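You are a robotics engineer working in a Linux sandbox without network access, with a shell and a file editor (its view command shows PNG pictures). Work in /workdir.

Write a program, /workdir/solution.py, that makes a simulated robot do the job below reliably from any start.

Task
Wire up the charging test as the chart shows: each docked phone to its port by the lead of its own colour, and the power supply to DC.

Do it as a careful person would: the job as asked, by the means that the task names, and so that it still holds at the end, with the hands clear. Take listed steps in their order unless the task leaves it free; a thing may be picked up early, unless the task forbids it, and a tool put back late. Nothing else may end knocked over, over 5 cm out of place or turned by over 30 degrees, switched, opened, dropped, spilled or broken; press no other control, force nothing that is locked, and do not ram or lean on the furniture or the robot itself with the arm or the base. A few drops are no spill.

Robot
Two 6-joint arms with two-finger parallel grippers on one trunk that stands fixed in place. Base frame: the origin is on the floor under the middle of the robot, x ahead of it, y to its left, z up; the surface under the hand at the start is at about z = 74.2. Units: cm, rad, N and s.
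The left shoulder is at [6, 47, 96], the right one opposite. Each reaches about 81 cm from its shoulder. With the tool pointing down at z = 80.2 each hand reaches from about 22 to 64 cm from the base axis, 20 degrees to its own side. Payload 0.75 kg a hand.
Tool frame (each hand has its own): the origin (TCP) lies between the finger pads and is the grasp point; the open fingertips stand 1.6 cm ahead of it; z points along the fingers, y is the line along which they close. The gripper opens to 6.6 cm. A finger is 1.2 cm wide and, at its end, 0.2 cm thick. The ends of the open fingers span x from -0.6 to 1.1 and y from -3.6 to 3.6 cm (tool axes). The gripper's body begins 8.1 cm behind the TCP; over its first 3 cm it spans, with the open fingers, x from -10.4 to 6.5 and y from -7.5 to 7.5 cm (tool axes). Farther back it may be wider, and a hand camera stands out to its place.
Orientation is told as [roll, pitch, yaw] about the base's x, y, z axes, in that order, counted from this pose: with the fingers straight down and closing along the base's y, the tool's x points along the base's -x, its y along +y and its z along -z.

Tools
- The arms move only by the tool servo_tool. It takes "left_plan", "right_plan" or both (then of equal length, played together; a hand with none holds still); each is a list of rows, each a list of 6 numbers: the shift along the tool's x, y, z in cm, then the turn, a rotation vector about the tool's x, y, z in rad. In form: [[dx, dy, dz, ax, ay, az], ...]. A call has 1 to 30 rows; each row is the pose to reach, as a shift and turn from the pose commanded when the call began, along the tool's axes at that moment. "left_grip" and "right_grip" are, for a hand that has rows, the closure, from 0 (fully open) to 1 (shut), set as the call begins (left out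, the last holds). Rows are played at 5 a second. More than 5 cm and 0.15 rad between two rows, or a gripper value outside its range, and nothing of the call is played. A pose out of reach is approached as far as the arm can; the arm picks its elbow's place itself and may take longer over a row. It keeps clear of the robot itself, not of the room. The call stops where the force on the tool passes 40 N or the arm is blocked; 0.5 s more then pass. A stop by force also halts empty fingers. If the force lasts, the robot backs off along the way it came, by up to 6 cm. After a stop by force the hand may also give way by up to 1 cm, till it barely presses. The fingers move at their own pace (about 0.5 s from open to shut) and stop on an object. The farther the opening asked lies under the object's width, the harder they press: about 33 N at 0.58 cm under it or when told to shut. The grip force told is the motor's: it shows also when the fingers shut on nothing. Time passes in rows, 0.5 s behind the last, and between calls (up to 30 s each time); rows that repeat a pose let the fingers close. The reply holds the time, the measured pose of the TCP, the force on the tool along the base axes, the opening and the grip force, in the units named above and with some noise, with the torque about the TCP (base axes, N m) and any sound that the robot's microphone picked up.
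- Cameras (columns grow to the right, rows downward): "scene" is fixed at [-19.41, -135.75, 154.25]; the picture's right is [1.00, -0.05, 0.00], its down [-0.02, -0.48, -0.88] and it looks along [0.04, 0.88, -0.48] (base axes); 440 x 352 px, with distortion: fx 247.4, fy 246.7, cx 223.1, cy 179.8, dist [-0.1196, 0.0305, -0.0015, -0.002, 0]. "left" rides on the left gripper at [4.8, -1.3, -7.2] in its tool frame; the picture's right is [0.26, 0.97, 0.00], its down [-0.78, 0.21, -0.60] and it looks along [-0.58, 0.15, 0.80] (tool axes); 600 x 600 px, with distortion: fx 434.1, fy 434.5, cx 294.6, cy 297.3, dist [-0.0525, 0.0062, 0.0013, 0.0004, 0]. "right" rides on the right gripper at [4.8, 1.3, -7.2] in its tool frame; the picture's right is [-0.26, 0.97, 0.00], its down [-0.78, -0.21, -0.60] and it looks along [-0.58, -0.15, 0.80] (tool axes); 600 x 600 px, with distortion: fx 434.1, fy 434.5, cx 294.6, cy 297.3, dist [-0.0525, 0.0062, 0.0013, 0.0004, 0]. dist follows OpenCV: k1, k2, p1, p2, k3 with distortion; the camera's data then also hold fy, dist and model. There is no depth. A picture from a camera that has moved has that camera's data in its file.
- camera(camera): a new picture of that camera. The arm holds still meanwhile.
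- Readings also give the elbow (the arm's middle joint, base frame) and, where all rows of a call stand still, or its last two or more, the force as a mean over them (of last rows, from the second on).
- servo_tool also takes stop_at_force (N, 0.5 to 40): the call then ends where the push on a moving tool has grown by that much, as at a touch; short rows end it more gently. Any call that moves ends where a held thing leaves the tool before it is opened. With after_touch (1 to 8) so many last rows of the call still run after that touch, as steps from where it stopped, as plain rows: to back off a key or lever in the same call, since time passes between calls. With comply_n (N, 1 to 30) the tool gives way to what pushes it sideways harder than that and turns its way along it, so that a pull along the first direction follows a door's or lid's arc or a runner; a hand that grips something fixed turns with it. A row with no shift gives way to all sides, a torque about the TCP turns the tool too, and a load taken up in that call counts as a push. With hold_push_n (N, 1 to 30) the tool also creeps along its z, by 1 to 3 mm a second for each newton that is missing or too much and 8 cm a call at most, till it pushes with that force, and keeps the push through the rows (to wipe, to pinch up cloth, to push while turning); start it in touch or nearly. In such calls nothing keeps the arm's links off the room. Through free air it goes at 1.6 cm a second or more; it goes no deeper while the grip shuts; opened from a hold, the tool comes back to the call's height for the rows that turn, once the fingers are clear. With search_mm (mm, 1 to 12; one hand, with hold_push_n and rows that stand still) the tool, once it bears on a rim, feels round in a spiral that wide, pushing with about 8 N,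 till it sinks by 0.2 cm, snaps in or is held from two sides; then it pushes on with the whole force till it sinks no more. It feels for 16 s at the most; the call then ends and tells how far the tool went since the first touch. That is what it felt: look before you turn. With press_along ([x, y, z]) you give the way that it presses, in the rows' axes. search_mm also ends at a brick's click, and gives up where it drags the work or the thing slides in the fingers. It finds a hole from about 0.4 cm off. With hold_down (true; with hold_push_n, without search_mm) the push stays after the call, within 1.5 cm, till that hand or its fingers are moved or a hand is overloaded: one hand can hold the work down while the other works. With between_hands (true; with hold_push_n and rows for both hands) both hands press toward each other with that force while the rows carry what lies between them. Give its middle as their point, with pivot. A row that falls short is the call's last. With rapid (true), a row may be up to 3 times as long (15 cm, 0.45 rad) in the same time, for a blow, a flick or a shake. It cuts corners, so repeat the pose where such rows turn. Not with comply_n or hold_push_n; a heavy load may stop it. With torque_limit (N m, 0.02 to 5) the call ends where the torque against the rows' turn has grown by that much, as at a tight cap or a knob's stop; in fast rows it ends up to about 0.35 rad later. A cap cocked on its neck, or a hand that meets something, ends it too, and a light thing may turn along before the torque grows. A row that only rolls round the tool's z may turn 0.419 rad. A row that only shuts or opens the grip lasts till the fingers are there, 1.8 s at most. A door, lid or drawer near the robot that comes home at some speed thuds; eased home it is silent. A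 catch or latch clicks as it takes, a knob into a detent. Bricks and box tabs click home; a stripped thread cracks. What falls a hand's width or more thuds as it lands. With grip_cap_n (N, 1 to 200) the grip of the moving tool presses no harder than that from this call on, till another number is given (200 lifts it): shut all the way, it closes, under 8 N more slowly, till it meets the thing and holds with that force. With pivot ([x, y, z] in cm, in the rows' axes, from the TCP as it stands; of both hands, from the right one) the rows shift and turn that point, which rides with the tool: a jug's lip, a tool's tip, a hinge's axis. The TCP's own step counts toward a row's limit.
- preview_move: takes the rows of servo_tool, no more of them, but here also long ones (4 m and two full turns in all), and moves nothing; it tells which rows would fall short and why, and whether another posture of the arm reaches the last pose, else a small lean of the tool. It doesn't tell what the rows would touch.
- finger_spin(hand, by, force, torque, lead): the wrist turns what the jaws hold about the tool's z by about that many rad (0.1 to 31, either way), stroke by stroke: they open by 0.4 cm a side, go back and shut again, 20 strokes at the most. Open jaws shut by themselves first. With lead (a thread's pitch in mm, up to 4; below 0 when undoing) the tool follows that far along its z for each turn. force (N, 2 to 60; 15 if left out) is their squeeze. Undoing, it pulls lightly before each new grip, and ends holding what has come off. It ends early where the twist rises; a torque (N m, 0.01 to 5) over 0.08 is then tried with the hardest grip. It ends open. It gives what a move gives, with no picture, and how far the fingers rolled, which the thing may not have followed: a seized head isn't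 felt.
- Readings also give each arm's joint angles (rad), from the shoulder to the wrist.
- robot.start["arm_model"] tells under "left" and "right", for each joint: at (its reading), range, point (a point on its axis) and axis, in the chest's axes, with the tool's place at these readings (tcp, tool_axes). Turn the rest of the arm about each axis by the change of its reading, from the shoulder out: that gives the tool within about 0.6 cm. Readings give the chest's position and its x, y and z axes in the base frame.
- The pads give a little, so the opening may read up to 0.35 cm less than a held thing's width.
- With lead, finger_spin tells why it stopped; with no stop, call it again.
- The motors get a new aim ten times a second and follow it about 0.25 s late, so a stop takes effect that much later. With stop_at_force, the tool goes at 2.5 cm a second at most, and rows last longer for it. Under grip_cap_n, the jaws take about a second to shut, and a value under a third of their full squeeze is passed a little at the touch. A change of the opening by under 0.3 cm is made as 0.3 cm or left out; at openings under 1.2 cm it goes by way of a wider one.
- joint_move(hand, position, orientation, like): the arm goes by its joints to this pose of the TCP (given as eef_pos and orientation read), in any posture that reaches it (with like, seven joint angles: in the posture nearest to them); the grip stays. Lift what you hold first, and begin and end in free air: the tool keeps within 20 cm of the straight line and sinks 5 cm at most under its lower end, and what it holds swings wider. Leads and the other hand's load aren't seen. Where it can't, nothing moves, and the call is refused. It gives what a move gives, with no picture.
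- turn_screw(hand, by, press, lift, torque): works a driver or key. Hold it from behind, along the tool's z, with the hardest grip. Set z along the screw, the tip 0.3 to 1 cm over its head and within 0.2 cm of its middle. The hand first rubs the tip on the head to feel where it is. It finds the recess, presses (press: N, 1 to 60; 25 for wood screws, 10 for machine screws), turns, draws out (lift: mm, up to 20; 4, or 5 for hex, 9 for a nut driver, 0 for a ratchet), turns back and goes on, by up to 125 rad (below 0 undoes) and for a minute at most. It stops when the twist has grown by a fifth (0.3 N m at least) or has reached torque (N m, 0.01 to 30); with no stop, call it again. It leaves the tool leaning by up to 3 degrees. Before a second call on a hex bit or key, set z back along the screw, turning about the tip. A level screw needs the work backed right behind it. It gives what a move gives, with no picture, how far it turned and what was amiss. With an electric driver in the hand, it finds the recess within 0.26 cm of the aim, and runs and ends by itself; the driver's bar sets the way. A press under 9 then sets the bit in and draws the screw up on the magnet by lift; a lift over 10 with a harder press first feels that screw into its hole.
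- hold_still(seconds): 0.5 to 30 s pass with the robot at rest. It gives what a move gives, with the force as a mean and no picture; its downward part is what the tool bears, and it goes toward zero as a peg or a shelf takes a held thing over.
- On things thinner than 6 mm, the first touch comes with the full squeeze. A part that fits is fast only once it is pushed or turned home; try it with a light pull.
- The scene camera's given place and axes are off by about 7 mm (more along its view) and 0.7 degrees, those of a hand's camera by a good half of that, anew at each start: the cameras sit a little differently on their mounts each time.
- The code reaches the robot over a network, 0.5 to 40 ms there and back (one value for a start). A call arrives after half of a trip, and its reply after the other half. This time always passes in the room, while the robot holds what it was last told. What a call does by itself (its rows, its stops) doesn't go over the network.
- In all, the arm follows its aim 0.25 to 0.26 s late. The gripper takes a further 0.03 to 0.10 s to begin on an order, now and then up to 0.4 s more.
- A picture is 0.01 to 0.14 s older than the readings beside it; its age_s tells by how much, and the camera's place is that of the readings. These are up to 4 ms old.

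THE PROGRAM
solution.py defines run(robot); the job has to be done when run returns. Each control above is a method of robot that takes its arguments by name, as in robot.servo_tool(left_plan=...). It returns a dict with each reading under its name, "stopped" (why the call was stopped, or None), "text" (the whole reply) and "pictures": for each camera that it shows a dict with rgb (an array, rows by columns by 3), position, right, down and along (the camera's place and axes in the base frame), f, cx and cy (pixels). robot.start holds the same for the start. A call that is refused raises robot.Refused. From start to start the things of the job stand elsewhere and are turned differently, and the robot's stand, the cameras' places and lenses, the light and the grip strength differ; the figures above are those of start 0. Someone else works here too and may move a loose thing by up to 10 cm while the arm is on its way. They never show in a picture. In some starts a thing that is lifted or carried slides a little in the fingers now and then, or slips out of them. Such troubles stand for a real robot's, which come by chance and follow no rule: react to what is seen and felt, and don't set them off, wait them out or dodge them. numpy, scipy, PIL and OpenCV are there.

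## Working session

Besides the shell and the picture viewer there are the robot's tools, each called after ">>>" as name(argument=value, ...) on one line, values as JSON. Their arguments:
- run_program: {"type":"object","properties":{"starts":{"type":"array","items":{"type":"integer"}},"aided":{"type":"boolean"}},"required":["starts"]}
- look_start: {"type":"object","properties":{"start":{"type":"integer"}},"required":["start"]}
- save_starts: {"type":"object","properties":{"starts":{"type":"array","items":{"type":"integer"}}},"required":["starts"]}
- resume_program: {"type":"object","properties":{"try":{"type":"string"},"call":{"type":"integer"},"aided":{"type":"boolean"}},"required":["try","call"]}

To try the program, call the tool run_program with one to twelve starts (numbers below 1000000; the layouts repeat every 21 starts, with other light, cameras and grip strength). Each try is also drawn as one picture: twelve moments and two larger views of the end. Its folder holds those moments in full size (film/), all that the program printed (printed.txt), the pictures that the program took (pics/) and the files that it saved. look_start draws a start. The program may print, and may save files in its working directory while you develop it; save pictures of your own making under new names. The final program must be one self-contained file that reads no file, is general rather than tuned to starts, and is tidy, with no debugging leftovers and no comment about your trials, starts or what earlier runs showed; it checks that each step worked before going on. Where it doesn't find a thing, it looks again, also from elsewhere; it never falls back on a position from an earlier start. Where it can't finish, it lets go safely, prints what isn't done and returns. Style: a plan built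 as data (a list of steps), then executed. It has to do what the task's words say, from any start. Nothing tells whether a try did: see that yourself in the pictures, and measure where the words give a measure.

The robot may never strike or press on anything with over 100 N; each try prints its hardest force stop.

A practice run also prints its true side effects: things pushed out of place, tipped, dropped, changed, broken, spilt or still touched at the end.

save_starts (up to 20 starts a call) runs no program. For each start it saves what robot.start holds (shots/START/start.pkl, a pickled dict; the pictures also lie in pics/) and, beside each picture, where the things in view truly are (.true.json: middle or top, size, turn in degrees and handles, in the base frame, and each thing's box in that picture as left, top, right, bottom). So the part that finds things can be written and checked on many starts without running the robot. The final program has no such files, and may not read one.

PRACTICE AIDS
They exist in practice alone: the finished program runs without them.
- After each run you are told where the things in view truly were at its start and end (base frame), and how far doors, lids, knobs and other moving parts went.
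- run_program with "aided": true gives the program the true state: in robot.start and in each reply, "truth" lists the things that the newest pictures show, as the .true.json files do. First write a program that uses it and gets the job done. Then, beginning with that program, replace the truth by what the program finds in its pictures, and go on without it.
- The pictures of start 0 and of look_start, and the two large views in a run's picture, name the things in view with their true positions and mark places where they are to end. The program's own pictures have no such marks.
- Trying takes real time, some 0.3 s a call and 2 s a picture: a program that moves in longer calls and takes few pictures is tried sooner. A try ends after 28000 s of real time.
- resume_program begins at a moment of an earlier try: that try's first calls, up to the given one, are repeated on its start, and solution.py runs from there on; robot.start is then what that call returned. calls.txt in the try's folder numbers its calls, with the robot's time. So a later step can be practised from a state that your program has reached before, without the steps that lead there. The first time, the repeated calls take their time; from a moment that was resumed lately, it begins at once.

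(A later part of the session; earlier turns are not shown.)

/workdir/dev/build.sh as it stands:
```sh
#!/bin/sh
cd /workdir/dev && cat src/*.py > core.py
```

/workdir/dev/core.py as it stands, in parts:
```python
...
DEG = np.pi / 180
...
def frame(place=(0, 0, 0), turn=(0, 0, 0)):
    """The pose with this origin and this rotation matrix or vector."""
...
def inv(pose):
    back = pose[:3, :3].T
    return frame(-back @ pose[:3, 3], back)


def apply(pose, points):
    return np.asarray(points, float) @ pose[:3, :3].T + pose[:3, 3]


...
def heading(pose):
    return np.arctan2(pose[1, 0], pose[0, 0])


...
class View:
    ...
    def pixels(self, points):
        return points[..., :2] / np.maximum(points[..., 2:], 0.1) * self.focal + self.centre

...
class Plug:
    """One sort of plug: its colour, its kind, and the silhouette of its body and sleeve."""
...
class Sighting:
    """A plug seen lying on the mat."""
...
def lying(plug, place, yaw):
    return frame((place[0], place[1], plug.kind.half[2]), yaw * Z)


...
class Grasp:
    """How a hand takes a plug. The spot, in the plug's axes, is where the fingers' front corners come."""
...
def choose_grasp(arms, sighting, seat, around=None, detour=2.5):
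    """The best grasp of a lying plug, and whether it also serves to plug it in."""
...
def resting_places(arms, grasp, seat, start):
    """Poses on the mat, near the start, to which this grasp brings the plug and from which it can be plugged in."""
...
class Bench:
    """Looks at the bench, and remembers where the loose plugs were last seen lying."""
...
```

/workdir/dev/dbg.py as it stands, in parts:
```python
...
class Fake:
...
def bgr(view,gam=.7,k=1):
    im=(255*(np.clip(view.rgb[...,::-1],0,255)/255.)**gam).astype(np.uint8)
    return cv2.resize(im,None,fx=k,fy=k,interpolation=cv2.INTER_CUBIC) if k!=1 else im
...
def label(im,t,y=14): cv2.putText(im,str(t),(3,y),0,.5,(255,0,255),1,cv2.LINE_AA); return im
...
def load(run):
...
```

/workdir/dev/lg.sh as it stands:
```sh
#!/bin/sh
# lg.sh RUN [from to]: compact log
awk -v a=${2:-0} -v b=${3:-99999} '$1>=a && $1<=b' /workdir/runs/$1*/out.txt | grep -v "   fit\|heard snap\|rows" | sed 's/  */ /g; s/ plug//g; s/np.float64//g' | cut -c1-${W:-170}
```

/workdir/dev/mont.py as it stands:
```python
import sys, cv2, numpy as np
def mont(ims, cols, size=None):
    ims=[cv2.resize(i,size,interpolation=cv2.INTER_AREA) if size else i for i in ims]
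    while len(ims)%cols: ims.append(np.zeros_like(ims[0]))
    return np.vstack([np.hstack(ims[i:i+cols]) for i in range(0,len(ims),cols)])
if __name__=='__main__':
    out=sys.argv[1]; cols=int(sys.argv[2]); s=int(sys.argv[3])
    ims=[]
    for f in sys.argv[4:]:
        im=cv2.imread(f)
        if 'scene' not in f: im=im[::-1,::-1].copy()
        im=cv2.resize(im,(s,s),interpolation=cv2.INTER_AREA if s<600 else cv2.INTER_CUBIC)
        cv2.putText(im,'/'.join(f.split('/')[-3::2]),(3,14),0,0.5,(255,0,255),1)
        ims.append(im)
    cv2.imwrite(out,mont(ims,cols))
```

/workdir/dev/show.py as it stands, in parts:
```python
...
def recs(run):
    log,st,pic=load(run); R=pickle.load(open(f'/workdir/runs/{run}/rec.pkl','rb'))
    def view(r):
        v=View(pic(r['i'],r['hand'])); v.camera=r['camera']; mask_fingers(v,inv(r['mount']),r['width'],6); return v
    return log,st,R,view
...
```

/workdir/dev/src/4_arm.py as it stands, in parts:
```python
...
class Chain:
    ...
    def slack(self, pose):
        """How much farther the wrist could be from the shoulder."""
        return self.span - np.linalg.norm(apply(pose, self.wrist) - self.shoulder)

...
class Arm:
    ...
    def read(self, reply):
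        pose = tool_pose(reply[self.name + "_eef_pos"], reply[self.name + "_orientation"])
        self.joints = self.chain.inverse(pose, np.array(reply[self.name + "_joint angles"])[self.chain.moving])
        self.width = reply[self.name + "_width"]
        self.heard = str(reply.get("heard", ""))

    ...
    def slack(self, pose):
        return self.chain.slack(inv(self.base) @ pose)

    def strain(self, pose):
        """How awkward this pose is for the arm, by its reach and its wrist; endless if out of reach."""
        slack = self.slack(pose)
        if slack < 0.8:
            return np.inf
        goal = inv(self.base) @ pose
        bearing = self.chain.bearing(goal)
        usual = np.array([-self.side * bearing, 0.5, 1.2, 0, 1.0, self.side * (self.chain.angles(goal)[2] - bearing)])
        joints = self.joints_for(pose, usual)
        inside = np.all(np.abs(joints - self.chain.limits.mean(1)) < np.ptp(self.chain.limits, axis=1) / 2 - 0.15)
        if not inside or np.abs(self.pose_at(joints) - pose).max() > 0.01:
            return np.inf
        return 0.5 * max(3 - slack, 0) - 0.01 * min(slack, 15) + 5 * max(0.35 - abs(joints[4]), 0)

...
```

```bash
cd /workdir/dev; python3 - <<'E'
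import re
p='src/4_arm.py'; s=open(p).read()
s=s.replace("np.ptp(self.chain.limits, axis=1) / 2 - 0.15)","np.ptp(self.chain.limits, axis=1) / 2 - 0.04)")
open(p,'w').write(s)
E
sh build.sh; cat > t10.py <<'E'
from dbg import *
L=pickle.load(open('layouts.pkl','rb'))
ph=dict(red=23.5,green=14.5,yellow=-14.5,blue=-23.5); ch=dict(red=3.5,green=-3.5,yellow=7,blue=0)
for s,(state,P) in L.items():
    st=pickle.load(open(f'/workdir/shots/{s}/start.pkl','rb')); b=Bench(Fake(st)); b.calibration.state[:4]=state
    for a in b.arms: a.base=inv(b.calibration.rig)
    if s==0: print(b.arms[0].chain.span,b.arms[0].chain.limits,b.arms[0].chain.wrist,b.arms[0].chain.shoulder)
    out=[]; ks=sorted([p for p in P if p[0]=='black'],key=lambda p:-p[2][1,3])
    for c,k,T in P:
        plug=Plug(c,k)
        y,z=(ph[c],3.4) if k=='slim' else (ch[c],3.14) if k=='wide' else ((-7,3.14) if T is ks[0][2] else (-33.5,3.18))
        seat=frame((-plug.kind.half[0],y,z)); S=Sighting(plug,lying(plug,T[:3,3],heading(T)),1)
        try: g,d=choose_grasp(b.arms,S,seat,None,5)
        except Trouble as t: out.append(str(t)); continue
        sl=lambda a,T,t=33:a.slack(T@Grasp(a,plug,t*DEG,frame(.6*X),plug.kind.half[1],.7).tool)
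        if not d:
            R=resting_places(b.arms,g,seat,S.level); m=min([np.linalg.norm((r-S.level)[:3,3]) for r in R],default=-1)
            out.append('%s %s %.0f [L %.0f/%.0f R %.0f/%.0f]'%(c,k,m,sl(b.arms[0],S.level),sl(b.arms[0],seat),sl(b.arms[1],S.level),sl(b.arms[1],seat)))
    print(s,state[:2].round(),'; '.join(out))
E
python3 t10.py
```

```text
60.58826116391134 [[-3.05  3.05]
 [-1.82  1.22]
 [ 0.03  3.11]
 [-3.05  3.05]
 [-1.83  2.2 ]
 [-3.05  3.05]] [ -0.01  -0.01 -19.97] [ 6.   46.99 95.99]
0 [53. -6.] green wide 24 [L 23/-4 R -14/9]; yellow slim 10 [L 14/-13 R -2/18]
1 [53.  4.] yellow slim 28 [L 21/-4 R -15/10]
2 [55.  9.] yellow slim 27 [L 25/-5 R -12/5]; blue slim 9 [L 11/-14 R 1/10]; black round 23 [L -10/1 R 14/0]
3 [ 54. -13.] red slim 11 [L -7/9 R 19/-9]; green wide 18 [L 17/-11 R -9/13]
4 [50.  4.] yellow slim 29 [L 26/-1 R -14/11]
5 [ 51. -10.] green wide 25 [L 18/-5 R -20/12]; yellow slim 17 [L 13/-14 R -5/21]
6 [ 54. -11.] red slim 20 [L -9/10 R 15/-11]; green wide 10 [L 21/-10 R -3/12]; yellow slim 13 [L 8/-19 R 0/19]
7 [48. 11.] blue slim 16 [L 18/-7 R -7/15]
8 [50. -7.] green wide 20 [L 25/-5 R -10/12]
9 [50.  6.] yellow slim 14 [L 20/-3 R -1/10]; blue wide 16 [L -4/9 R 17/-2]
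10 [51. -4.] green wide 18 [L 18/-1 R -10/8]; yellow slim 17 [L 18/-10 R -2/17]
11 [51.  7.] yellow slim 29 [L 28/-2 R -23/10]
12 [ 56. -15.] red slim 14 [L -6/5 R 12/-11]; green slim -1 [L 17/-0 R -1/-3]; yellow slim 15 [L 11/-21 R -9/20]; yellow wide 6 [L 9/-5 R 0/4]
13 [52. -6.] green wide 21 [L 23/-3 R -7/9]; yellow slim 7 [L 18/-12 R -0/19]
14 [51. 15.] black round 14 [L -8/8 R 21/-3]
15 [53.  4.] green wide 25 [L 34/0 R -20/3]; yellow slim 24 [L 22/-10 R -11/10]; blue wide 24 [L -16/3 R 19/1]
16 [50.  2.] red slim 9 [L -1/24 R 14/-17]; red wide 18 [L -10/8 R 18/0]; yellow slim 26 [L 26/-8 R -17/13]
17 [51. -3.] green wide 24 [L 21/-3 R -9/9]; yellow slim 10 [L 11/-13 R 0/17]
18 [54.  9.] the green wide plug lies out of reach; yellow slim 25 [L 24/-5 R -13/6]
19 [ 57. -14.] red slim 14 [L -3/5 R 9/-11]; green slim -1 [L 19/0 R -17/-3]; green wide 17 [L 16/-13 R -8/11]
20 [52. -0.] green wide 18 [L 18/0 R -4/5]; yellow slim 27 [L 22/-9 R -13/14]
```

```bash
cd /workdir; ls runs | tail -8; for r in 017_start0 017_start2 017_start5; do echo $r; W=130 sh dev/lg.sh $r | grep -v "approach\|push\|gripped" | awk '$1>25' | cut -c1-130 | head -90; done
```

```text
014_start9
015_start0
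015_start4
015_start9
016_start0
017_start0
017_start2
017_start5
017_start0
 56 == STEP yellow wide into port 1
 59 seen yellow slim -11.9 10.7 -12 (0.92) yellow wide -14.2 1.6 -10 (0.91)
 59 pick left tilt 36 spot [0.6 0. ] gap 0.7 drag 0.0 [-14.17 1.6 0.55 -3.74 -0.22 -9.76]
 91 == STEP red slim into the red phone
 94 seen red wide -5.9 -6.3 -11 (0.99) red slim -4.2 2.6 -11 (0.72)
 94 pick left tilt 36 spot [0.2 0. ] gap 0.7 drag 0.0 [ -4.16 2.59 0.4 -0.92 0.24 -10.59]
 126 == STEP red wide into port 2
 129 seen red wide -5.7 -5.6 -54 (0.98)
 131 pick right tilt 22 spot [0.6 0. ] gap 0.7 drag 0.0 [ -5.71 -5.64 0.44 -0.25 -0.12 -54.16]
 139 set down [ -8. -10. 0.44 0. 0. -22.92] 1.59
 143 == STEP red wide into port 2
 145 seen red wide -8.7 -9.1 -71 (0.98)
 147 pick right tilt 30 spot [0.6 0. ] gap 0.7 drag 0.0 [ -8.74 -9.08 0.45 -0.26 -0.5 -71.01]
 155 set down [ -9. -14. 0.44 0. 0. -22.92] 1.59
 159 == STEP red wide into port 2
 161 seen red wide -9.9 -13.3 -60 (0.98)
 161 pick right tilt 36 spot [0.6 0. ] gap 0.35 drag 0.0 [ -9.86 -13.29 0.49 -0.78 0.51 -59.62]
 195 == STEP blue wide into port 3
 197 seen blue wide -12.9 -12.1 33 (1.01)
 197 pick right tilt 36 spot [0.6 0. ] gap 0.7 drag 0.0 [-12.92 -12.14 0.42 -0.05 1. 32.85]
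 227 == STEP yellow slim into the yellow phone
 230 seen yellow slim -11.8 11.0 -29 (0.91)
 232 pick left tilt 30 spot [0.6 0. ] gap 0.7 drag 0.0 [-11.81 11.02 0.46 -1.94 -0.3 -28.91]
 240 set down [-13. 0. 0.39 0. 0. -28.65] 1.19
 244 == STEP yellow slim into the yellow phone
 247 seen yellow slim -12.7 -0.2 -61 (0.92)
 250 pick left tilt 30 spot [0.6 0. ] gap 0.7 drag 0.0 [-12.65 -0.19 0.48 -1.07 0.23 -61.27]
 258 set down [-16. -3. 0.39 0. 0. -28.65] 1.19
 262 == STEP yellow slim into the yellow phone
 265 seen yellow slim -15.6 -2.9 -72 (0.95)
 265 pick right tilt 22 spot [0.6 0. ] gap 0.7 drag 0.0 [-15.61 -2.9 0.47 -0.59 0.04 -72.34]
 297 == STEP green wide into port 4
 300 seen green slim -11.2 34.4 -2 (0.95) green wide -11.8 25.4 -3 (0.94)
 302 pick left tilt 30 spot [0.6 0. ] gap 0.7 drag 0.0 [-11.76 25.43 0.48 0.31 1.12 -3.03]
 310 set down [-16. 1. 0.44 0. 0. -28.65] 1.59
 314 == STEP green wide into port 4
 317 seen green wide -15.9 1.0 -49 (0.96)
 317 pick right tilt 22 spot [0.6 0. ] gap 0.7 drag 0.0 [-15.89 1.02 0.46 -0.78 0.41 -48.51]
 348 == STEP green slim into the green phone
 351 seen green slim -11.2 30.2 86 (0.96)
 351 pick left tilt 30 spot [0.6 0. ] gap 0.7 drag 0.0 [-11.19 30.23 0.4 0.32 -0.52 85.59]
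 383 == STEP black round into the supply
 386 seen black round -9.2 -32.2 -33 (0.89) black round 1.2 -28.6 -169 (0.37) black round 5.1 -27.8 6 (0.33)
 386 pick right tilt 30 spot [0.6 0. ] gap 0.7 drag 0.0 [ -9.18 -32.17 0.5 0.3 0.4 -32.79]
 421 == STEP black round into port DC
 423 seen black round -4.2 -24.7 -32 (0.65)
 423 pick right tilt 30 spot [0.6 0. ] gap 0.35 drag 0.0 [ -4.22 -24.67 0.49 0.63 0.5 -32.12]
017_start2
 33 set down [-16. -14. 0.39 0. 0. -28.65] 1.2
 37 == STEP blue slim into the blue phone
 40 seen blue slim -15.9 -14.0 -47 (1.00) blue wide -11.7 -10.8 -8 (0.91)
 40 pick right tilt 30 spot [0.6 0. ] gap 0.7 drag 0.0 [-15.9 -13.97 0.39 -0.53 0.7 -46.64]
 71 == STEP yellow wide into port 1
 74 seen yellow slim -12.0 19.0 19 (0.97) yellow wide -9.3 10.4 20 (0.95)
 74 pick left tilt 30 spot [0.6 0. ] gap 0.7 drag 0.0 [-9.29 10.38 0.51 2.31 -0.62 20.18]
 108 == STEP red slim into the red phone
 110 seen red slim -6.0 2.3 -24 (0.95) red wide -9.8 -5.9 -25 (0.48)
 110 pick left tilt 30 spot [0.6 0. ] gap 0.7 drag 0.0 [ -6.04 2.3 0.39 -0.68 0.26 -23.93]
 142 == STEP red wide into port 2
 144 seen red wide -9.5 -5.6 -55 (0.98)
 144 pick left tilt 30 spot [0.6 0. ] gap 0.7 drag 0.0 [ -9.49 -5.59 0.44 -0.26 0.21 -54.96]
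 177 == STEP blue wide into port 3
 180 seen blue wide -11.7 -11.6 46 (1.00)
 182 pick right tilt 30 spot [0.6 0. ] gap 0.7 drag 0.0 [-11.71 -11.64 0.43 0.13 0.24 45.91]
 190 set down [-12. -1. 0.44 0. 0. 28.65] 1.61
 194 == STEP blue wide into port 3
 197 seen blue wide -12.4 -1.7 64 (0.95)
 200 pick right tilt 30 spot [0.6 0. ] gap 0.7 drag 0.0 [-12.41 -1.72 0.44 0.07 -0.56 63.77]
 208 set down [-17. 0. 0.44 0. 0. 28.65] 1.58
 212 == STEP blue wide into port 3
 215 seen blue wide -17.6 -1.1 70 (0.96)
 215 pick left tilt 22 spot [0.9 0. ] gap 0.7 drag 0.0 [-17.59 -1.15 0.44 0.15 -0.51 70.18]
 248 == STEP yellow slim into the yellow phone
 250 seen yellow slim -12.1 19.2 10 (0.73)
 252 pick left tilt 10 spot [-2.29 -0.05] gap 0.45 drag 6.7 [-12.07 19.2 0.41 -1.27 -0.64 9.74]
 258 set down [-15. -10. 0.39 0. 0. -28.65] 0.17
 262 == STEP yellow slim into the yellow phone
 265 seen yellow slim -15.4 -10.9 -47 (0.72)
 268 pick left tilt 30 spot [0.6 0. ] gap 0.7 drag 0.0 [-15.44 -10.85 0.42 -0.39 -0.81 -47.41]
 277 !! yellow slim into the yellow phone: the fingers did not close squarely on the yellow slim
 277 == STEP yellow slim into the yellow phone
 279 seen yellow slim -15.5 -11.0 -55 (0.38)
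 281 pick left tilt 30 spot [0.6 0. ] gap 0.7 drag 0.0 [-15.45 -11. 0.39 0.46 -0.89 -54.75]
 283 !! yellow slim into the yellow phone: the yellow slim is not where it was seen
 283 == STEP yellow slim into the yellow phone
 285 seen yellow slim -15.5 -11.0 -55 (0.37)
 287 pick left tilt 30 spot [0.6 0. ] gap 0.7 drag 0.0 [-15.46 -11. 0.39 0.58 -0.72 -54.75]
 289 !! yellow slim into the yellow phone: the yellow slim is not where it was seen
 289 == STEP yellow slim into the yellow phone
 291 seen yellow slim -15.5 -11.0 -55 (0.38)
 293 pick left tilt 30 spot [0.6 0. ] gap 0.7 drag 0.0 [-15.46 -10.99 0.4 0.58 -0.79 -54.8 ]
 295 !! yellow slim into the yellow phone: the yellow slim is not where it was seen
 295 == STEP green slim into the green phone
 297 seen green slim -19.1 32.0 33 (0.96)
 297 pick left tilt 30 spot [0.6 0. ] gap 0.7 drag 0.0 [-19.08 31.99 0.39 0.42 0.51 32.67]
 329 == STEP green wide into port 4
 331 seen green wide -13.9 24.0 74 (0.97)
 331 pick left tilt 30 spot [0.6 0. ] gap 0.7 drag 0.0 [-13.87 24.03 0.46 -0.01 -0.15 73.86]
 364 == STEP black round into the supply
 367 seen black round -8.4 -23.8 -11 (0.89) black round -10.1 -32.6 -11 (0.87)
 367 pick right tilt 30 spot [0.6 0. ] gap 0.7 drag 0.0 [-10.14 -32.62 0.49 -0.35 0.39 -11.34]
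 401 == STEP black round into port DC
 403 seen black round -8.4 -23.8 -11 (0.88)
 405 pick right tilt 30 spot [0.6 0. ] gap 0.7 drag 0.0 [ -8.37 -23.82 0.5 -1.11 0.26 -11.26]
 413 set down [-19. 3. 0.5 0. 0. 28.65] 1.1
 417 == STEP black round into port DC
 420 seen black round -19.4 0.1 70 (0.77)
 423 pick right tilt 30 spot [0.6 0. ] gap 0.7 drag 4.3 [-19.37 0.05 0.59 4.38 -1.01 70.48]
 431 set down [-19. 5. 0.5 0. 0. 28.65] 1.1
 435 == STEP black round into port DC
 438 seen black round -19.3 0.0 86 (0.60)
 441 pick right tilt 30 spot [0.6 0. ] gap 0.7 drag 4.3 [-19.33 0.03 0.5 -4.38 -1.11 85.75]
 449 set down [-19. 5. 0.5 0. 0. 28.65] 1.08
 453 == STEP black round into port DC
 456 seen black round -18.9 0.0 78 (0.78)
 459 pick right tilt 30 spot [0.6 0. ] gap 0.7 drag 4.3 [-18.88 0.03 0.46 -2.45 -1.3 77.83]
 467 set down [-19. 5. 0.5 0. 0. 28.65] 1.1
 471 == STEP black round into port DC
 474 seen black round -17.3 0.4 72 (0.68)
 477 pick right tilt 30 spot [0.6 0. ] gap 0.35 drag 4.3 [-17.34 0.41 0.54 2.75 -1.05 72.21]
 485 set down [-19. 5. 0.5 0. 0. 28.65] 1.1
 488 STOP stopped in row 2 (right hand): the force on the tool passed its limit at 40 N (the readings are from
 502 !! Not done: yellow slim into the yellow phone
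 502 !! Not done: black round into port DC
017_start5
 31 PLAN {'red': 23.5, 'yellow': -14.5, 'green': 14.5, 'blue': -23.5} {'yellow': '1', 'blue': '3', 'green': '4', 'red': '2'} ['red
 31 == STEP red wide into port 2
 34 seen red wide -7.2 4.9 18 (0.97) red slim -10.0 13.5 19 (0.68)
 34 pick right tilt 30 spot [0.6 0. ] gap 0.7 drag 0.0 [-7.21 4.92 0.45 1.24 0.63 18.49]
 65 == STEP yellow wide into port 1
 68 seen yellow wide -6.4 9.3 6 (0.95) yellow slim -7.3 18.3 6 (0.93)
 70 pick left tilt 30 spot [0.6 0. ] gap 0.7 drag 0.0 [-6.42 9.33 0.53 3.01 -0.15 5.81]
 78 set down [-12. 21. 0.44 0. 0. 5.81] 1.57
 82 == STEP yellow wide into port 1
 84 seen yellow wide -11.9 21.4 58 (0.94) yellow slim -7.3 18.2 6 (0.93)
 86 pick left tilt 30 spot [0.6 0. ] gap 0.7 drag 0.0 [-11.93 21.39 0.53 0.52 -0.3 57.55]
 94 set down [-14. 25. 0.44 0. 0. 22.92] 1.57
 98 == STEP yellow wide into port 1
 100 seen yellow wide -14.2 24.1 71 (0.90)
 102 pick left tilt 30 spot [0.6 0. ] gap 0.7 drag 0.0 [-14.21 24.12 0.53 0.41 -0.21 71.39]
 110 set down [-10. 22. 0.44 0. 0. 22.92] 1.57
 114 == STEP yellow wide into port 1
 116 seen yellow slim -7.3 18.3 6 (0.96) yellow wide -10.2 22.0 43 (0.92)
 118 pick left tilt 30 spot [0.6 0. ] gap 0.7 drag 0.0 [-10.22 22.03 0.52 1.22 -0.13 42.58]
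 126 set down [-14. 25. 0.44 0. 0. 22.92] 1.57
 130 == STEP yellow wide into port 1
 132 seen yellow wide -14.0 24.7 70 (0.91)
 134 pick left tilt 30 spot [0.6 0. ] gap 0.7 drag 0.0 [-14.04 24.73 0.54 0.08 0.2 70.3 ]
 142 set down [-9. 23. 0.44 0. 0. 22.92] 1.57
 146 == STEP blue wide into port 3
 149 seen blue slim -5.8 -11.6 -0 (1.00) blue wide -5.9 -20.6 -1 (1.00)
 149 pick right tilt 30 spot [0.6 0. ] gap 0.7 drag 0.0 [ -5.93 -20.57 0.46 0.22 1.4 -0.76]
 180 == STEP blue slim into the blue phone
 182 seen blue slim -6.0 -11.5 -11 (0.97)
 182 pick right tilt 30 spot [0.6 0. ] gap 0.7 drag 0.0 [ -6. -11.47 0.39 -1.53 1.02 -10.54]
 214 == STEP yellow slim into the yellow phone
 217 seen yellow slim -7.3 18.3 6 (0.95) yellow wide -9.1 23.0 37 (0.90)
 219 pick left tilt 30 spot [0.6 0. ] gap 0.7 drag 0.0 [-7.33 18.27 0.47 3.42 -0.24 5.92]
 227 set down [-16. -4. 0.39 0. 0. -28.65] 1.19
 231 == STEP yellow slim into the yellow phone
 234 seen yellow slim -15.7 -4.1 -54 (0.96)
 234 pick right tilt 30 spot [0.6 0. ] gap 0.7 drag 0.0 [-15.72 -4.09 0.45 -1.17 0.32 -54.23]
 265 == STEP green wide into port 4
 268 seen green wide -5.6 26.1 -30 (0.95) green slim -1.1 33.9 -30 (0.88)
 270 pick left tilt 30 spot [0.6 0. ] gap 0.7 drag 0.0 [ -5.63 26.14 0.49 -1.64 -0.03 -30.02]
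 278 set down [-16. 3. 0.44 0. 0. -28.65] 1.57
 282 == STEP green wide into port 4
 285 seen green wide -15.8 3.1 -57 (0.96)
 288 pick left tilt 30 spot [0.6 0. ] gap 0.7 drag 0.0 [-15.8 3.1 0.45 -0.15 -0.35 -57.49]
 296 set down [-18. -1. 0.44 0. 0. -28.65] 1.57
 300 == STEP green wide into port 4
 303 seen green wide -17.7 -0.8 -57 (0.95)
 303 pick right tilt 30 spot [0.6 0. ] gap 0.7 drag 0.0 [-17.7 -0.83 0.44 -0.01 -0. -56.92]
 374 == STEP red slim into the red phone
 377 seen red slim -10.1 10.0 83 (0.80)
 380 pick right tilt 10 spot [-2.29 -0.05] gap 0.45 drag 6.7 [-10.1 9.98 0.38 0.28 0.17 82.67]
 386 set down [-17. 10. 0.39 0. 0. 28.65] 0.2
 390 == STEP red slim into the red phone
 393 seen red slim -16.4 10.2 107 (0.99)
 396 pick right tilt 30 spot [0.6 0. ] gap 0.7 drag 0.0 [-16.44 10.2 0.44 0.2 0.81 106.98]
 404 set down [-10. 11. 0.39 0. 0. 28.65] 1.19
 408 == STEP red slim into the red phone
 411 seen red slim -9.7 10.7 61 (0.68)
 414 pick right tilt 30 spot [0.6 0. ] gap 0.7 drag 0.0 [-9.69 10.69 0.4 0.83 1.69 60.63]
 418 !! red slim into the red phone: the red slim is not where it was seen
 418 == STEP red slim into the red phone
 420 seen red slim -9.7 10.7 60 (0.68)
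 422 pick right tilt 30 spot [0.6 0. ] gap 0.7 drag 0.0 [-9.68 10.71 0.4 1.09 1.69 59.53]
 426 !! red slim into the red phone: the red slim is not where it was seen
 426 == STEP red slim into the red phone
 428 seen red slim -9.7 10.7 60 (0.68)
 430 pick right tilt 30 spot [0.6 0. ] gap 0.7 drag 0.0 [-9.68 10.71 0.4 1.08 1.7 59.69]
 434 !! red slim into the red phone: the red slim is not where it was seen
 434 == STEP green slim into the green phone
 441 seen green slim -9.6 19.9 43 (0.94)
 443 seen green slim -9.6 19.9 42 (0.94)
 443 pick left tilt 30 spot [0.6 0. ] gap 0.7 drag 0.0 [-9.62 19.94 0.39 0.37 0.69 42.43]
 474 == STEP black round into port DC
 477 seen black round -17.4 -24.1 -35 (0.65) black round 1.3 -29.6 149 (0.50) black round -11.1 -17.4 -36 (0.48)
 479 pick right tilt 10 spot [-1.91 0.02] gap 0.45 drag 6.0 [-17.41 -24.08 0.57 -5.51 1.35 -35.41]
 486 !! black round into port DC: the fingers did not close squarely on the black round
 486 == STEP black round into port DC
 488 seen black round -17.4 -24.1 -29 (0.91) black round 1.3 -29.1 163 (0.37)
 488 pick right tilt 30 spot [0.6 0. ] gap 0.7 drag 0.0 [-17.42 -24.08 0.48 -0.52 0.93 -29.1 ]
 522 == STEP black round into the supply
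 524 seen black round -3.2 -40.5 -180 (0.35)
 526 seen black round -11.0 -17.2 -51 (0.41)
 528 seen black round -11.5 -40.5 179 (0.31) black round -16.8 -40.5 179 (0.31) black round -3.6 -40.4 -4 (0.30)
 530 seen black round 1.5 -29.0 175 (0.48)
 534 seen black round -10.9 -17.2 -54 (0.51) black round 1.2 -29.9 145 (0.37)
 543 seen black round -0.3 22.4 -92 (0.30)
 545 seen black round -14.9 54.5 179 (0.48) black round -8.5 45.1 -90 (0.38) black round -8.5 48.0 90 (0.36)
 547 seen black round -3.4 48.1 90 (0.36) black round -4.3 44.2 -2 (0.34) black round -7.9 45.0 -87 (0.30)
 547 !! black round into the supply: the black round is nowhere to be seen
 559 !! Not done: yellow wide into port 1
```

```bash
cd /workdir; ls runs/017_start0 runs/017_start0/film; W=200 sh dev/lg.sh 017_start0 20 56; cd dev; python3 - <<'E'
from show import *
log,st,R,view=recs('017_start0'); print([(r['i'],r['hand'][0]) for r in R][-12:])
E
RAW=1 python3 show.py 017_start0 4 480 55 455-480
```

```text
runs/017_start0:
calls.txt
film
film.png
log.pkl
out.txt
pics
printed.txt
rec.pkl
solution.py

runs/017_start0/film:
00_0s.png
01_24s.png
02_59s.png
03_82s.png
04_105s.png
05_134s.png
06_190s.png
07_239s.png
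08_298s.png
09_370s.png
10_511s.png
11_572s.png
 20 PLAN {'red': 23.5, 'yellow': -14.5, 'green': 14.5, 'blue': -23.5} {'red': '2', 'yellow': '1', 'green': '4', 'blue': '3'} ['blue slim', 'yellow wide', 'red slim', 'red wide', 'blue wide', 'yellow s
 20 == STEP blue slim into the blue phone
 22 seen blue slim -15.2 -3.0 14 (0.99) blue wide -12.9 -11.8 14 (0.98)
 22 pick right tilt 30 spot [0.6 0. ] gap 0.7 drag 0.0 [-15.19 -2.97 0.4 1.47 1.01 14.24]
 30 gripped 1.19 [ 0.06 -0.05 -0. -0.57 2.35 -0.06]
 45 approach True [ 0. 0.11 -0.03] slack 23.8
 52 push True 4:0.06,0.10,-0.04 8:0.17,0.07,-0.06 12:0.18,0.06,-0.06 15:0.32,-0.02,0.00 15:0.33,-0.02,0.00 17:0.34,-0.01,-0.04 19:0.65,-0.04,0.15
 56 == STEP yellow wide into port 1
[(423, 'r'), (425, 'r'), (427, 'r'), (432, 'r'), (434, 'r'), (437, 'r'), (457, 'r'), (460, 'l'), (462, 'l'), (465, 'r'), (467, 'r'), (469, 'r')]
[457, 460, 462, 465, 467, 469]
```

```bash
cd /workdir/dev; RAW=1 python3 show.py 017_start0 3 600 55-56 457-470
```

```text
[56, 457, 460, 462, 465, 467, 469]
```

View /workdir/dev/z.png

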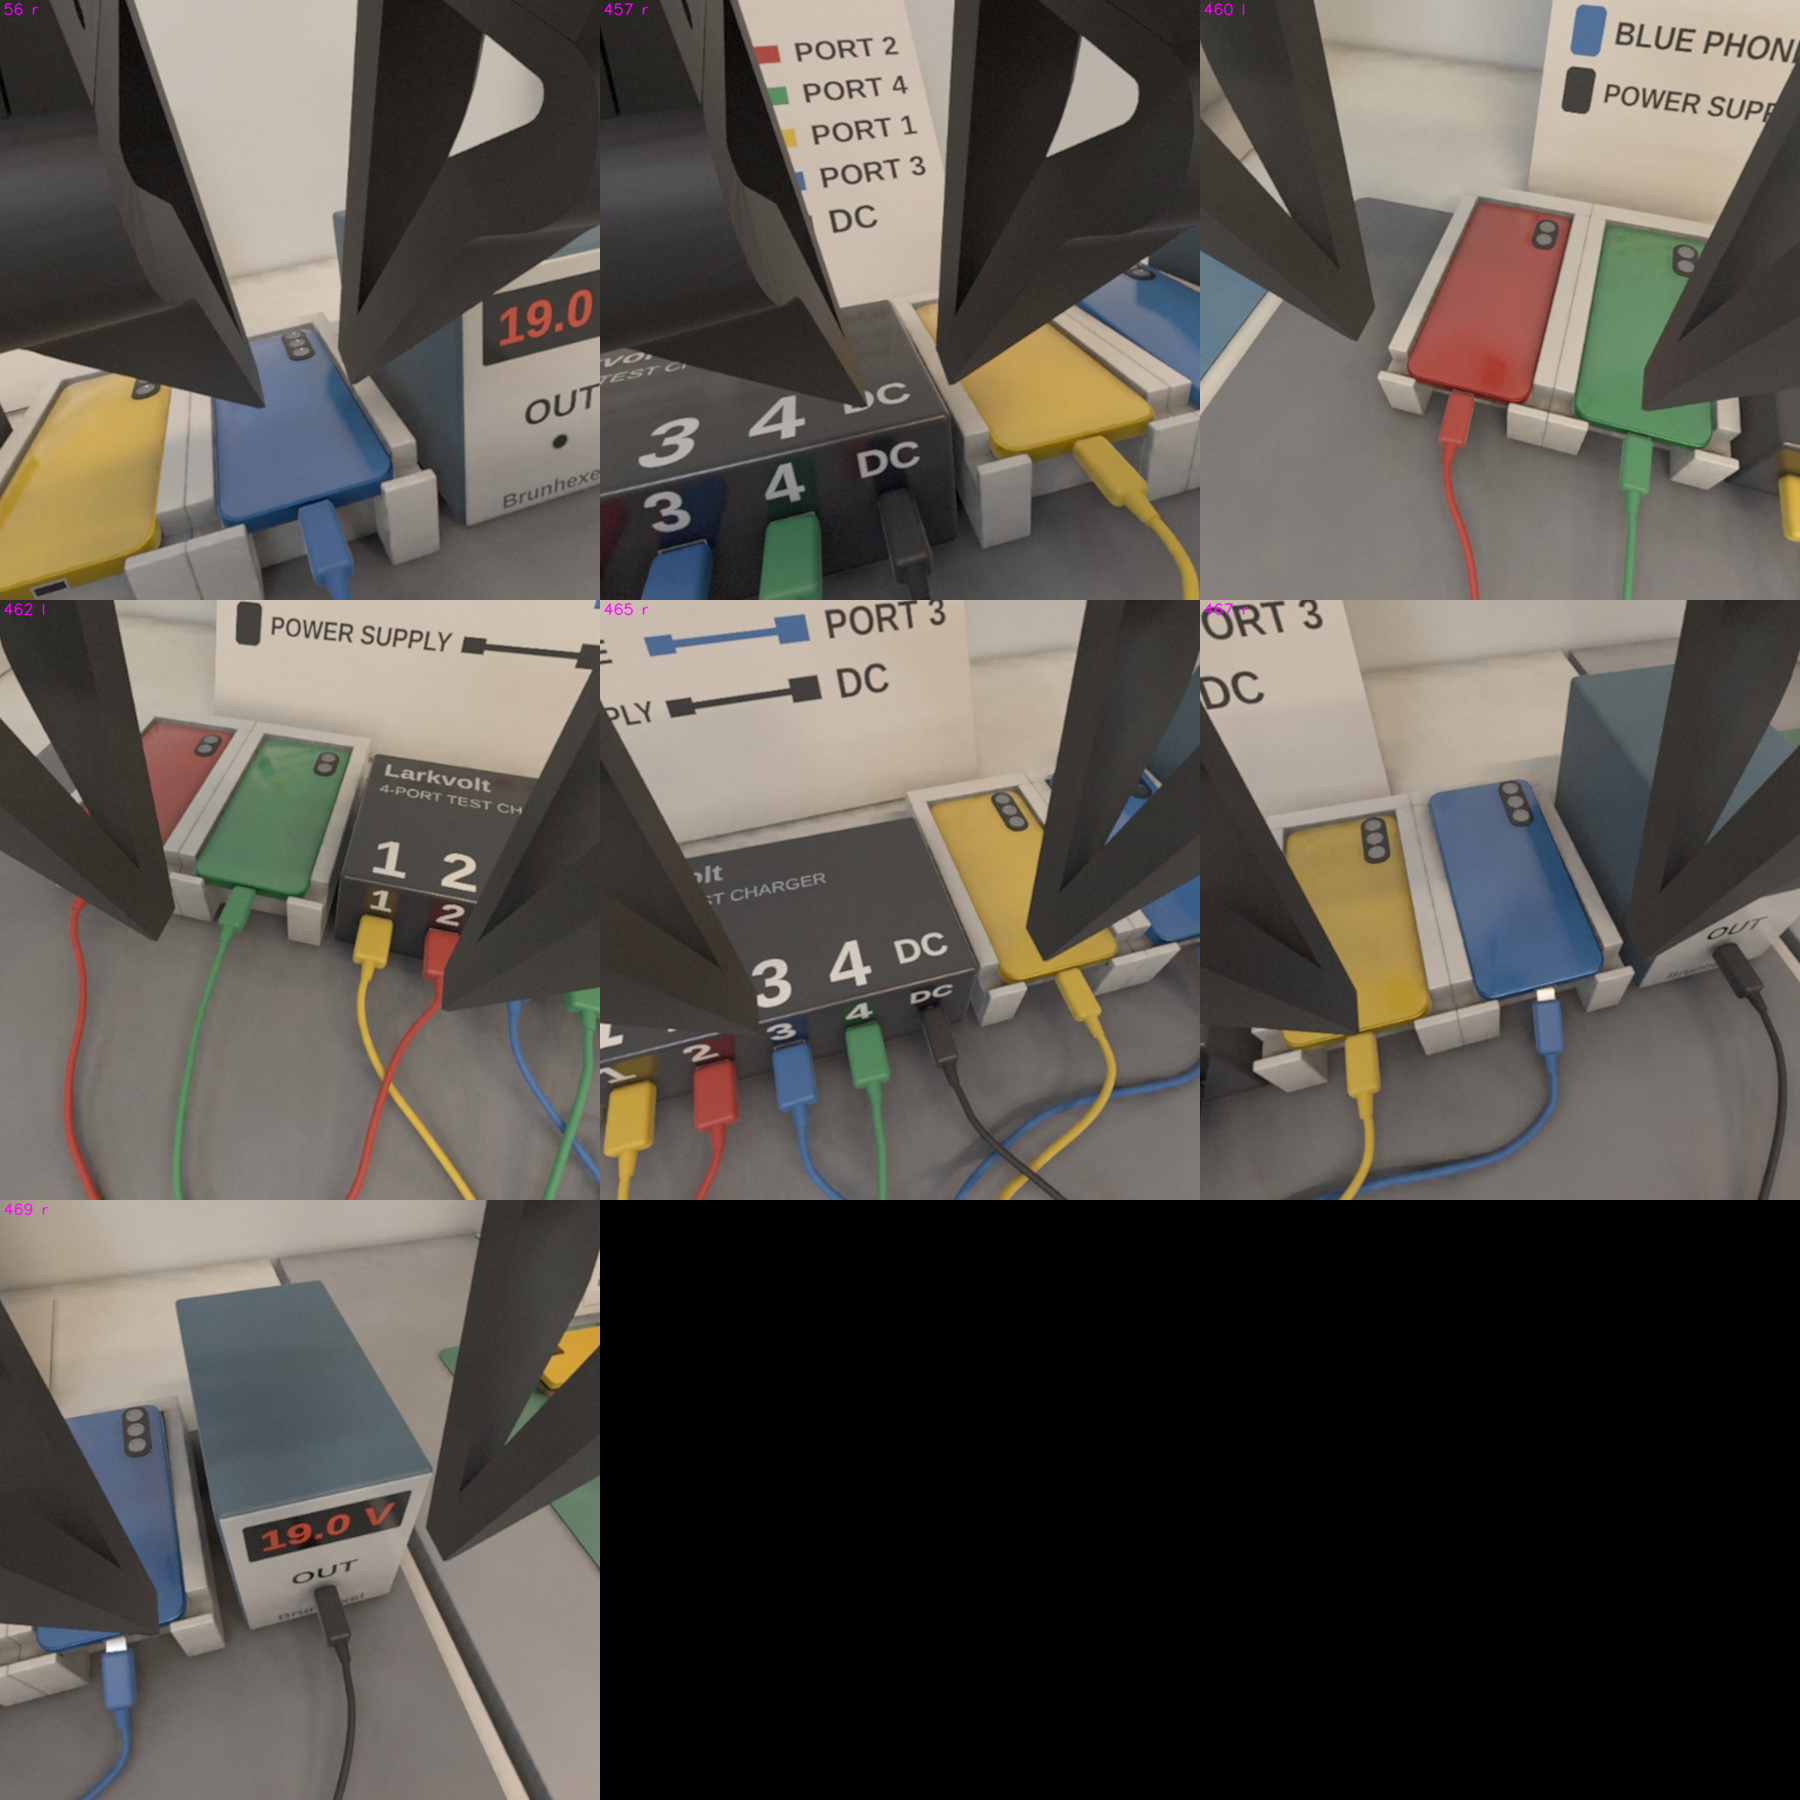

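```bash
cd /workdir/dev; cat > crop.py <<'E'
"""crop.py RUN cols size x,y,z half i j a-b: crops around a rig point"""
from show import *
run=glob.glob('/workdir/runs/'+sys.argv[1]+'*')[0].split('/')[-1]; log,st,R,view=recs(run); cols,size=map(int,sys.argv[2:4]); P=np.array(eval(sys.argv[4]),float); half=float(sys.argv[5]); ims=[]
for a in sys.argv[6:]:
    lo,hi=map(int,(a.split('-')*2)[:2])
    for r in R:
        if lo<=r['i']<=hi:
            q=apply(inv(r['camera']),P); v=None
            if q[2]<2 or abs(q[:2]/q[2]).max()>.68: continue
            v=view(r); c=v.pixels(q); k=size/(2*half*v.focal[0]/q[2])
            im=cv2.warpAffine(bgr(v),np.array([[k,0,size/2-k*c[0]],[0,k,size/2-k*c[1]]]),(size,size),flags=cv2.INTER_CUBIC)
            ims.append(label(im,f"{r['i']} {r['hand'][0]}"))
cv2.imwrite('/workdir/dev/z.png',mont(ims[:24],cols)); print(len(ims))
E
python3 crop.py 017_start0 6 300 "(2,-23.5,3.6)" 8 0-470; python3 - <<'E'
from dbg import *
log,st,pic=load('017_start0')
for i in range(44,57):
    o=log[i][2]; print(i,log[i][0],round(o['t'],1),o['right_eef_pos'],o['right_orientation'],o['right_ft_force'],o['right_width'],o.get('heard'))
E
```

```text
47
44 servo_tool 54.2 [48.47, -29.66, 79.16] [0.023, -0.581, -0.157] [-2.4, -1.1, 0.3] 1.19 None
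45 servo_tool 54.9 [48.66, -29.67, 79.04] [0.021, -0.581, -0.155] [-4.3, -1.1, 2.3] 1.19 None
46 servo_tool 55.8 [48.71, -29.7, 79.04] [0.018, -0.578, -0.149] [-4.7, 0.1, 0.7] 1.19 None
47 servo_tool 56.8 [48.82, -29.73, 79.01] [0.019, -0.583, -0.153] [-16.5, -1.8, 3.7] 1.19 None
48 servo_tool 57.7 [48.83, -29.74, 79.01] [0.014, -0.581, -0.147] [-17.4, -2.3, 6.0] 1.19 None
49 servo_tool 59.2 [48.95, -29.85, 79.07] [0.012, -0.585, -0.141] [-15.9, 0.5, 1.4] 1.19 None
50 servo_tool 60.8 [48.96, -29.85, 79.07] [0.012, -0.585, -0.141] [-17.1, 0.5, -0.4] 1.19 None
51 servo_tool 62.3 [48.97, -29.85, 79.03] [0.014, -0.583, -0.141] [-19.0, 0.0, 0.2] 1.19 None
52 servo_tool 63.8 [49.27, -29.9, 79.21] [0.012, -0.585, -0.145] [-15.3, 1.2, 0.3] 1.19 snap
53 servo_tool 65.2 [49.3, -29.9, 79.24] [0.017, -0.585, -0.152] [0.9, 0.7, -1.6] 1.19 None
54 servo_tool 66.5 [49.15, -29.92, 79.11] [0.01, -0.576, -0.143] [0.4, 0.6, -1.2] 1.97 None
55 servo_tool 68.4 [46.99, -29.66, 86.51] [0.014, -0.564, -0.15] [3.4, 2.3, -2.4] 1.97 NoneTraceback (most recent call last):
  File "<stdin>", line 4, in <module>
KeyError: 't'
```

View /workdir/dev/z.png

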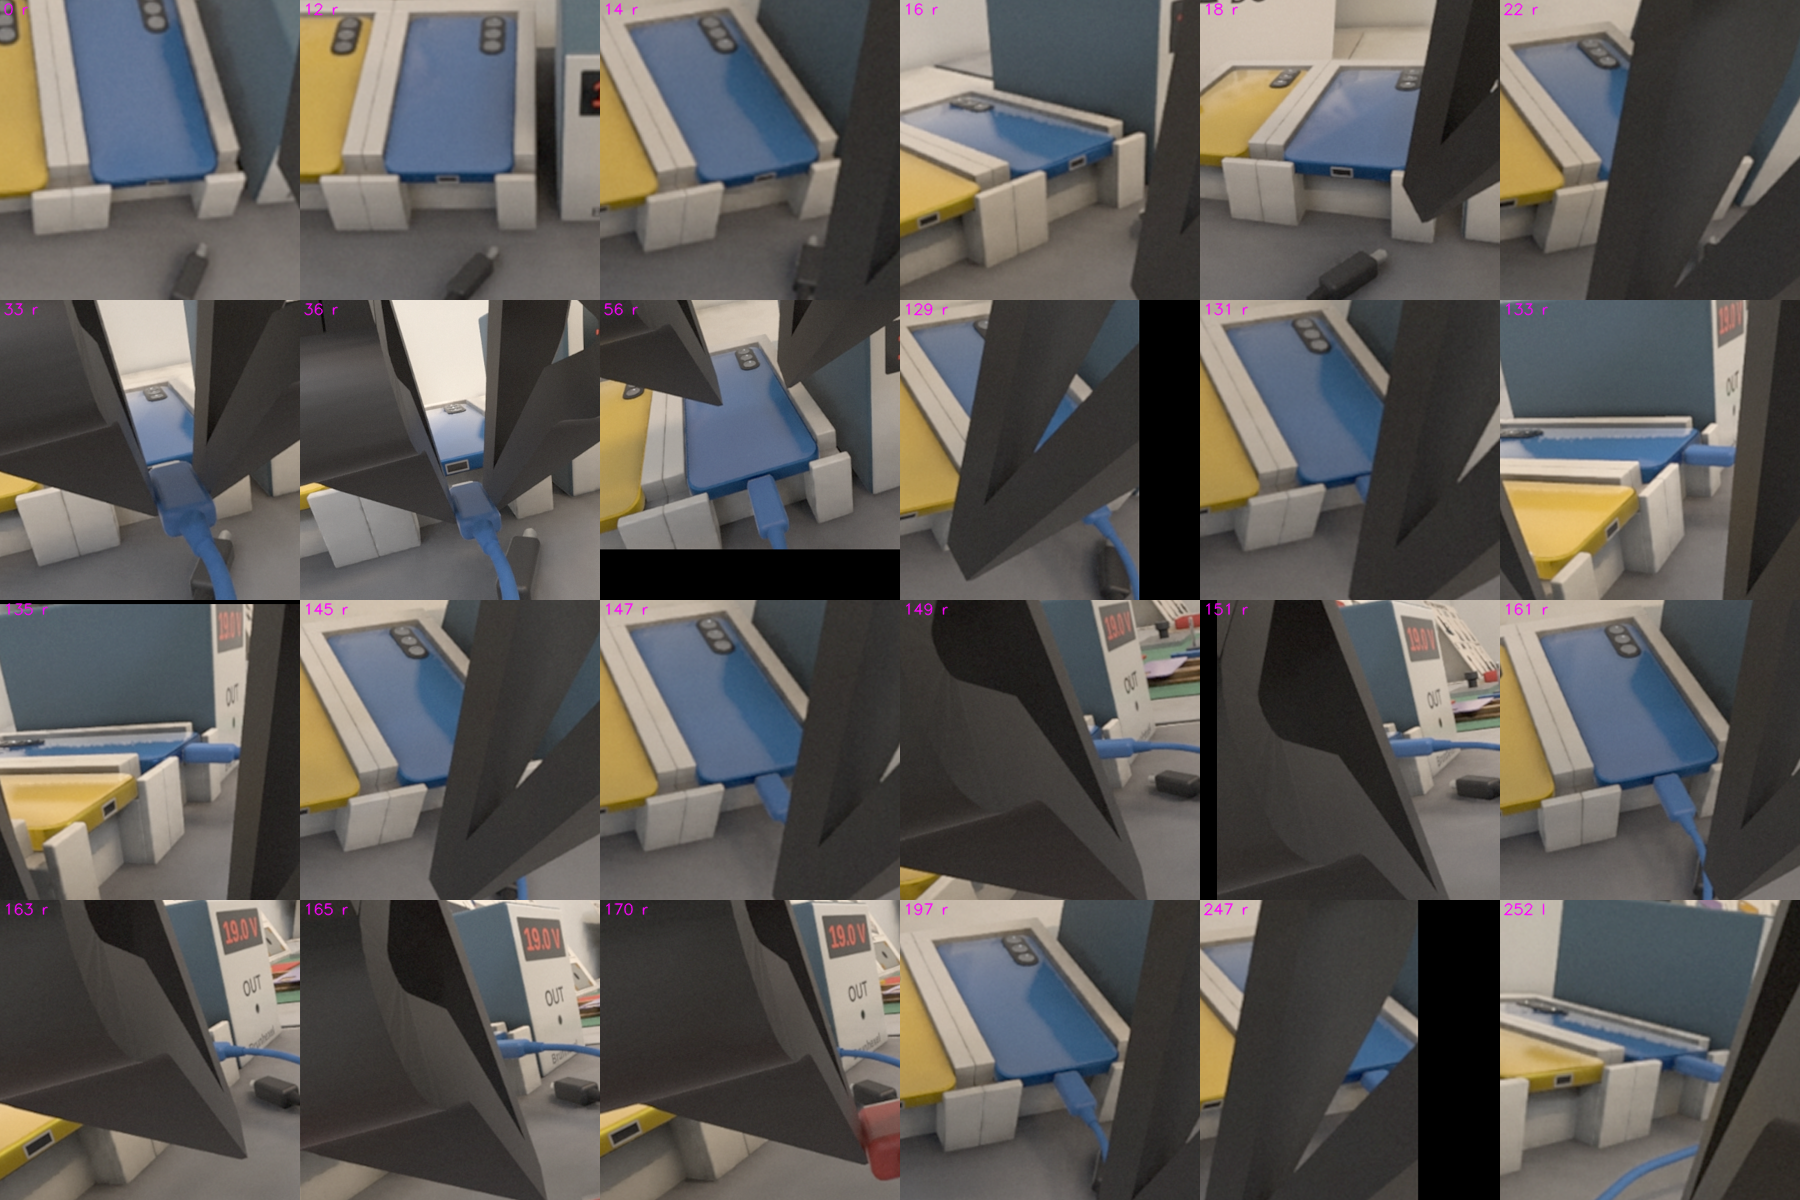

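```bash
cd /workdir/dev; python3 crop.py 017_start0 6 300 "(0,-23.5,3.4)" 9 383-470; python3 - <<'E'
from dbg import *
log,st,pic=load('017_start0')
for i in range(421,436):
    o=log[i][2]
    if 't' in o: print(i,log[i][0],round(o['t'],1),o['right_eef_pos'],o['right_orientation'],o['right_ft_force'],o['right_width'],o.get('heard'))
E
```

```text
8
422 servo_tool 514.8 [43.92, -31.52, 88.44] [0.002, 0.003, -0.15] [-3.9, -1.6, 0.1] 6.56 None
424 servo_tool 518.0 [46.27, -30.48, 80.45] [0.012, -0.527, -0.719] [-1.1, -0.9, 1.3] 1.86 None
426 servo_tool 519.3 [46.58, -30.56, 77.99] [0.025, -0.534, -0.752] [-2.7, -2.2, 8.4] 1.81 None
428 servo_tool 520.5 [46.57, -30.54, 77.58] [0.019, -0.538, -0.747] [-0.5, -1.7, 10.3] 1.86 None
429 servo_tool 521.8 [46.25, -30.73, 76.11] [0.004, -0.534, -0.742] [-2.4, -1.8, 7.5] 1.84 None
430 servo_tool 523.3 [46.26, -30.69, 76.11] [0.003, -0.534, -0.739] [-2.0, -0.7, 10.0] 1.08 None
431 servo_tool 525.0 [45.89, -30.82, 79.58] [-0.017, -0.52, -0.726] [3.5, 1.4, -3.1] 1.08 None
433 servo_tool 528.0 [44.71, -12.78, 82.07] [-0.016, -0.523, -0.152] [-3.7, -3.6, 0.9] 1.08 None
435 servo_tool 529.5 [47.11, -13.22, 79.05] [-0.024, -0.529, -0.141] [-3.1, -2.3, 1.1] 1.08 None
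```

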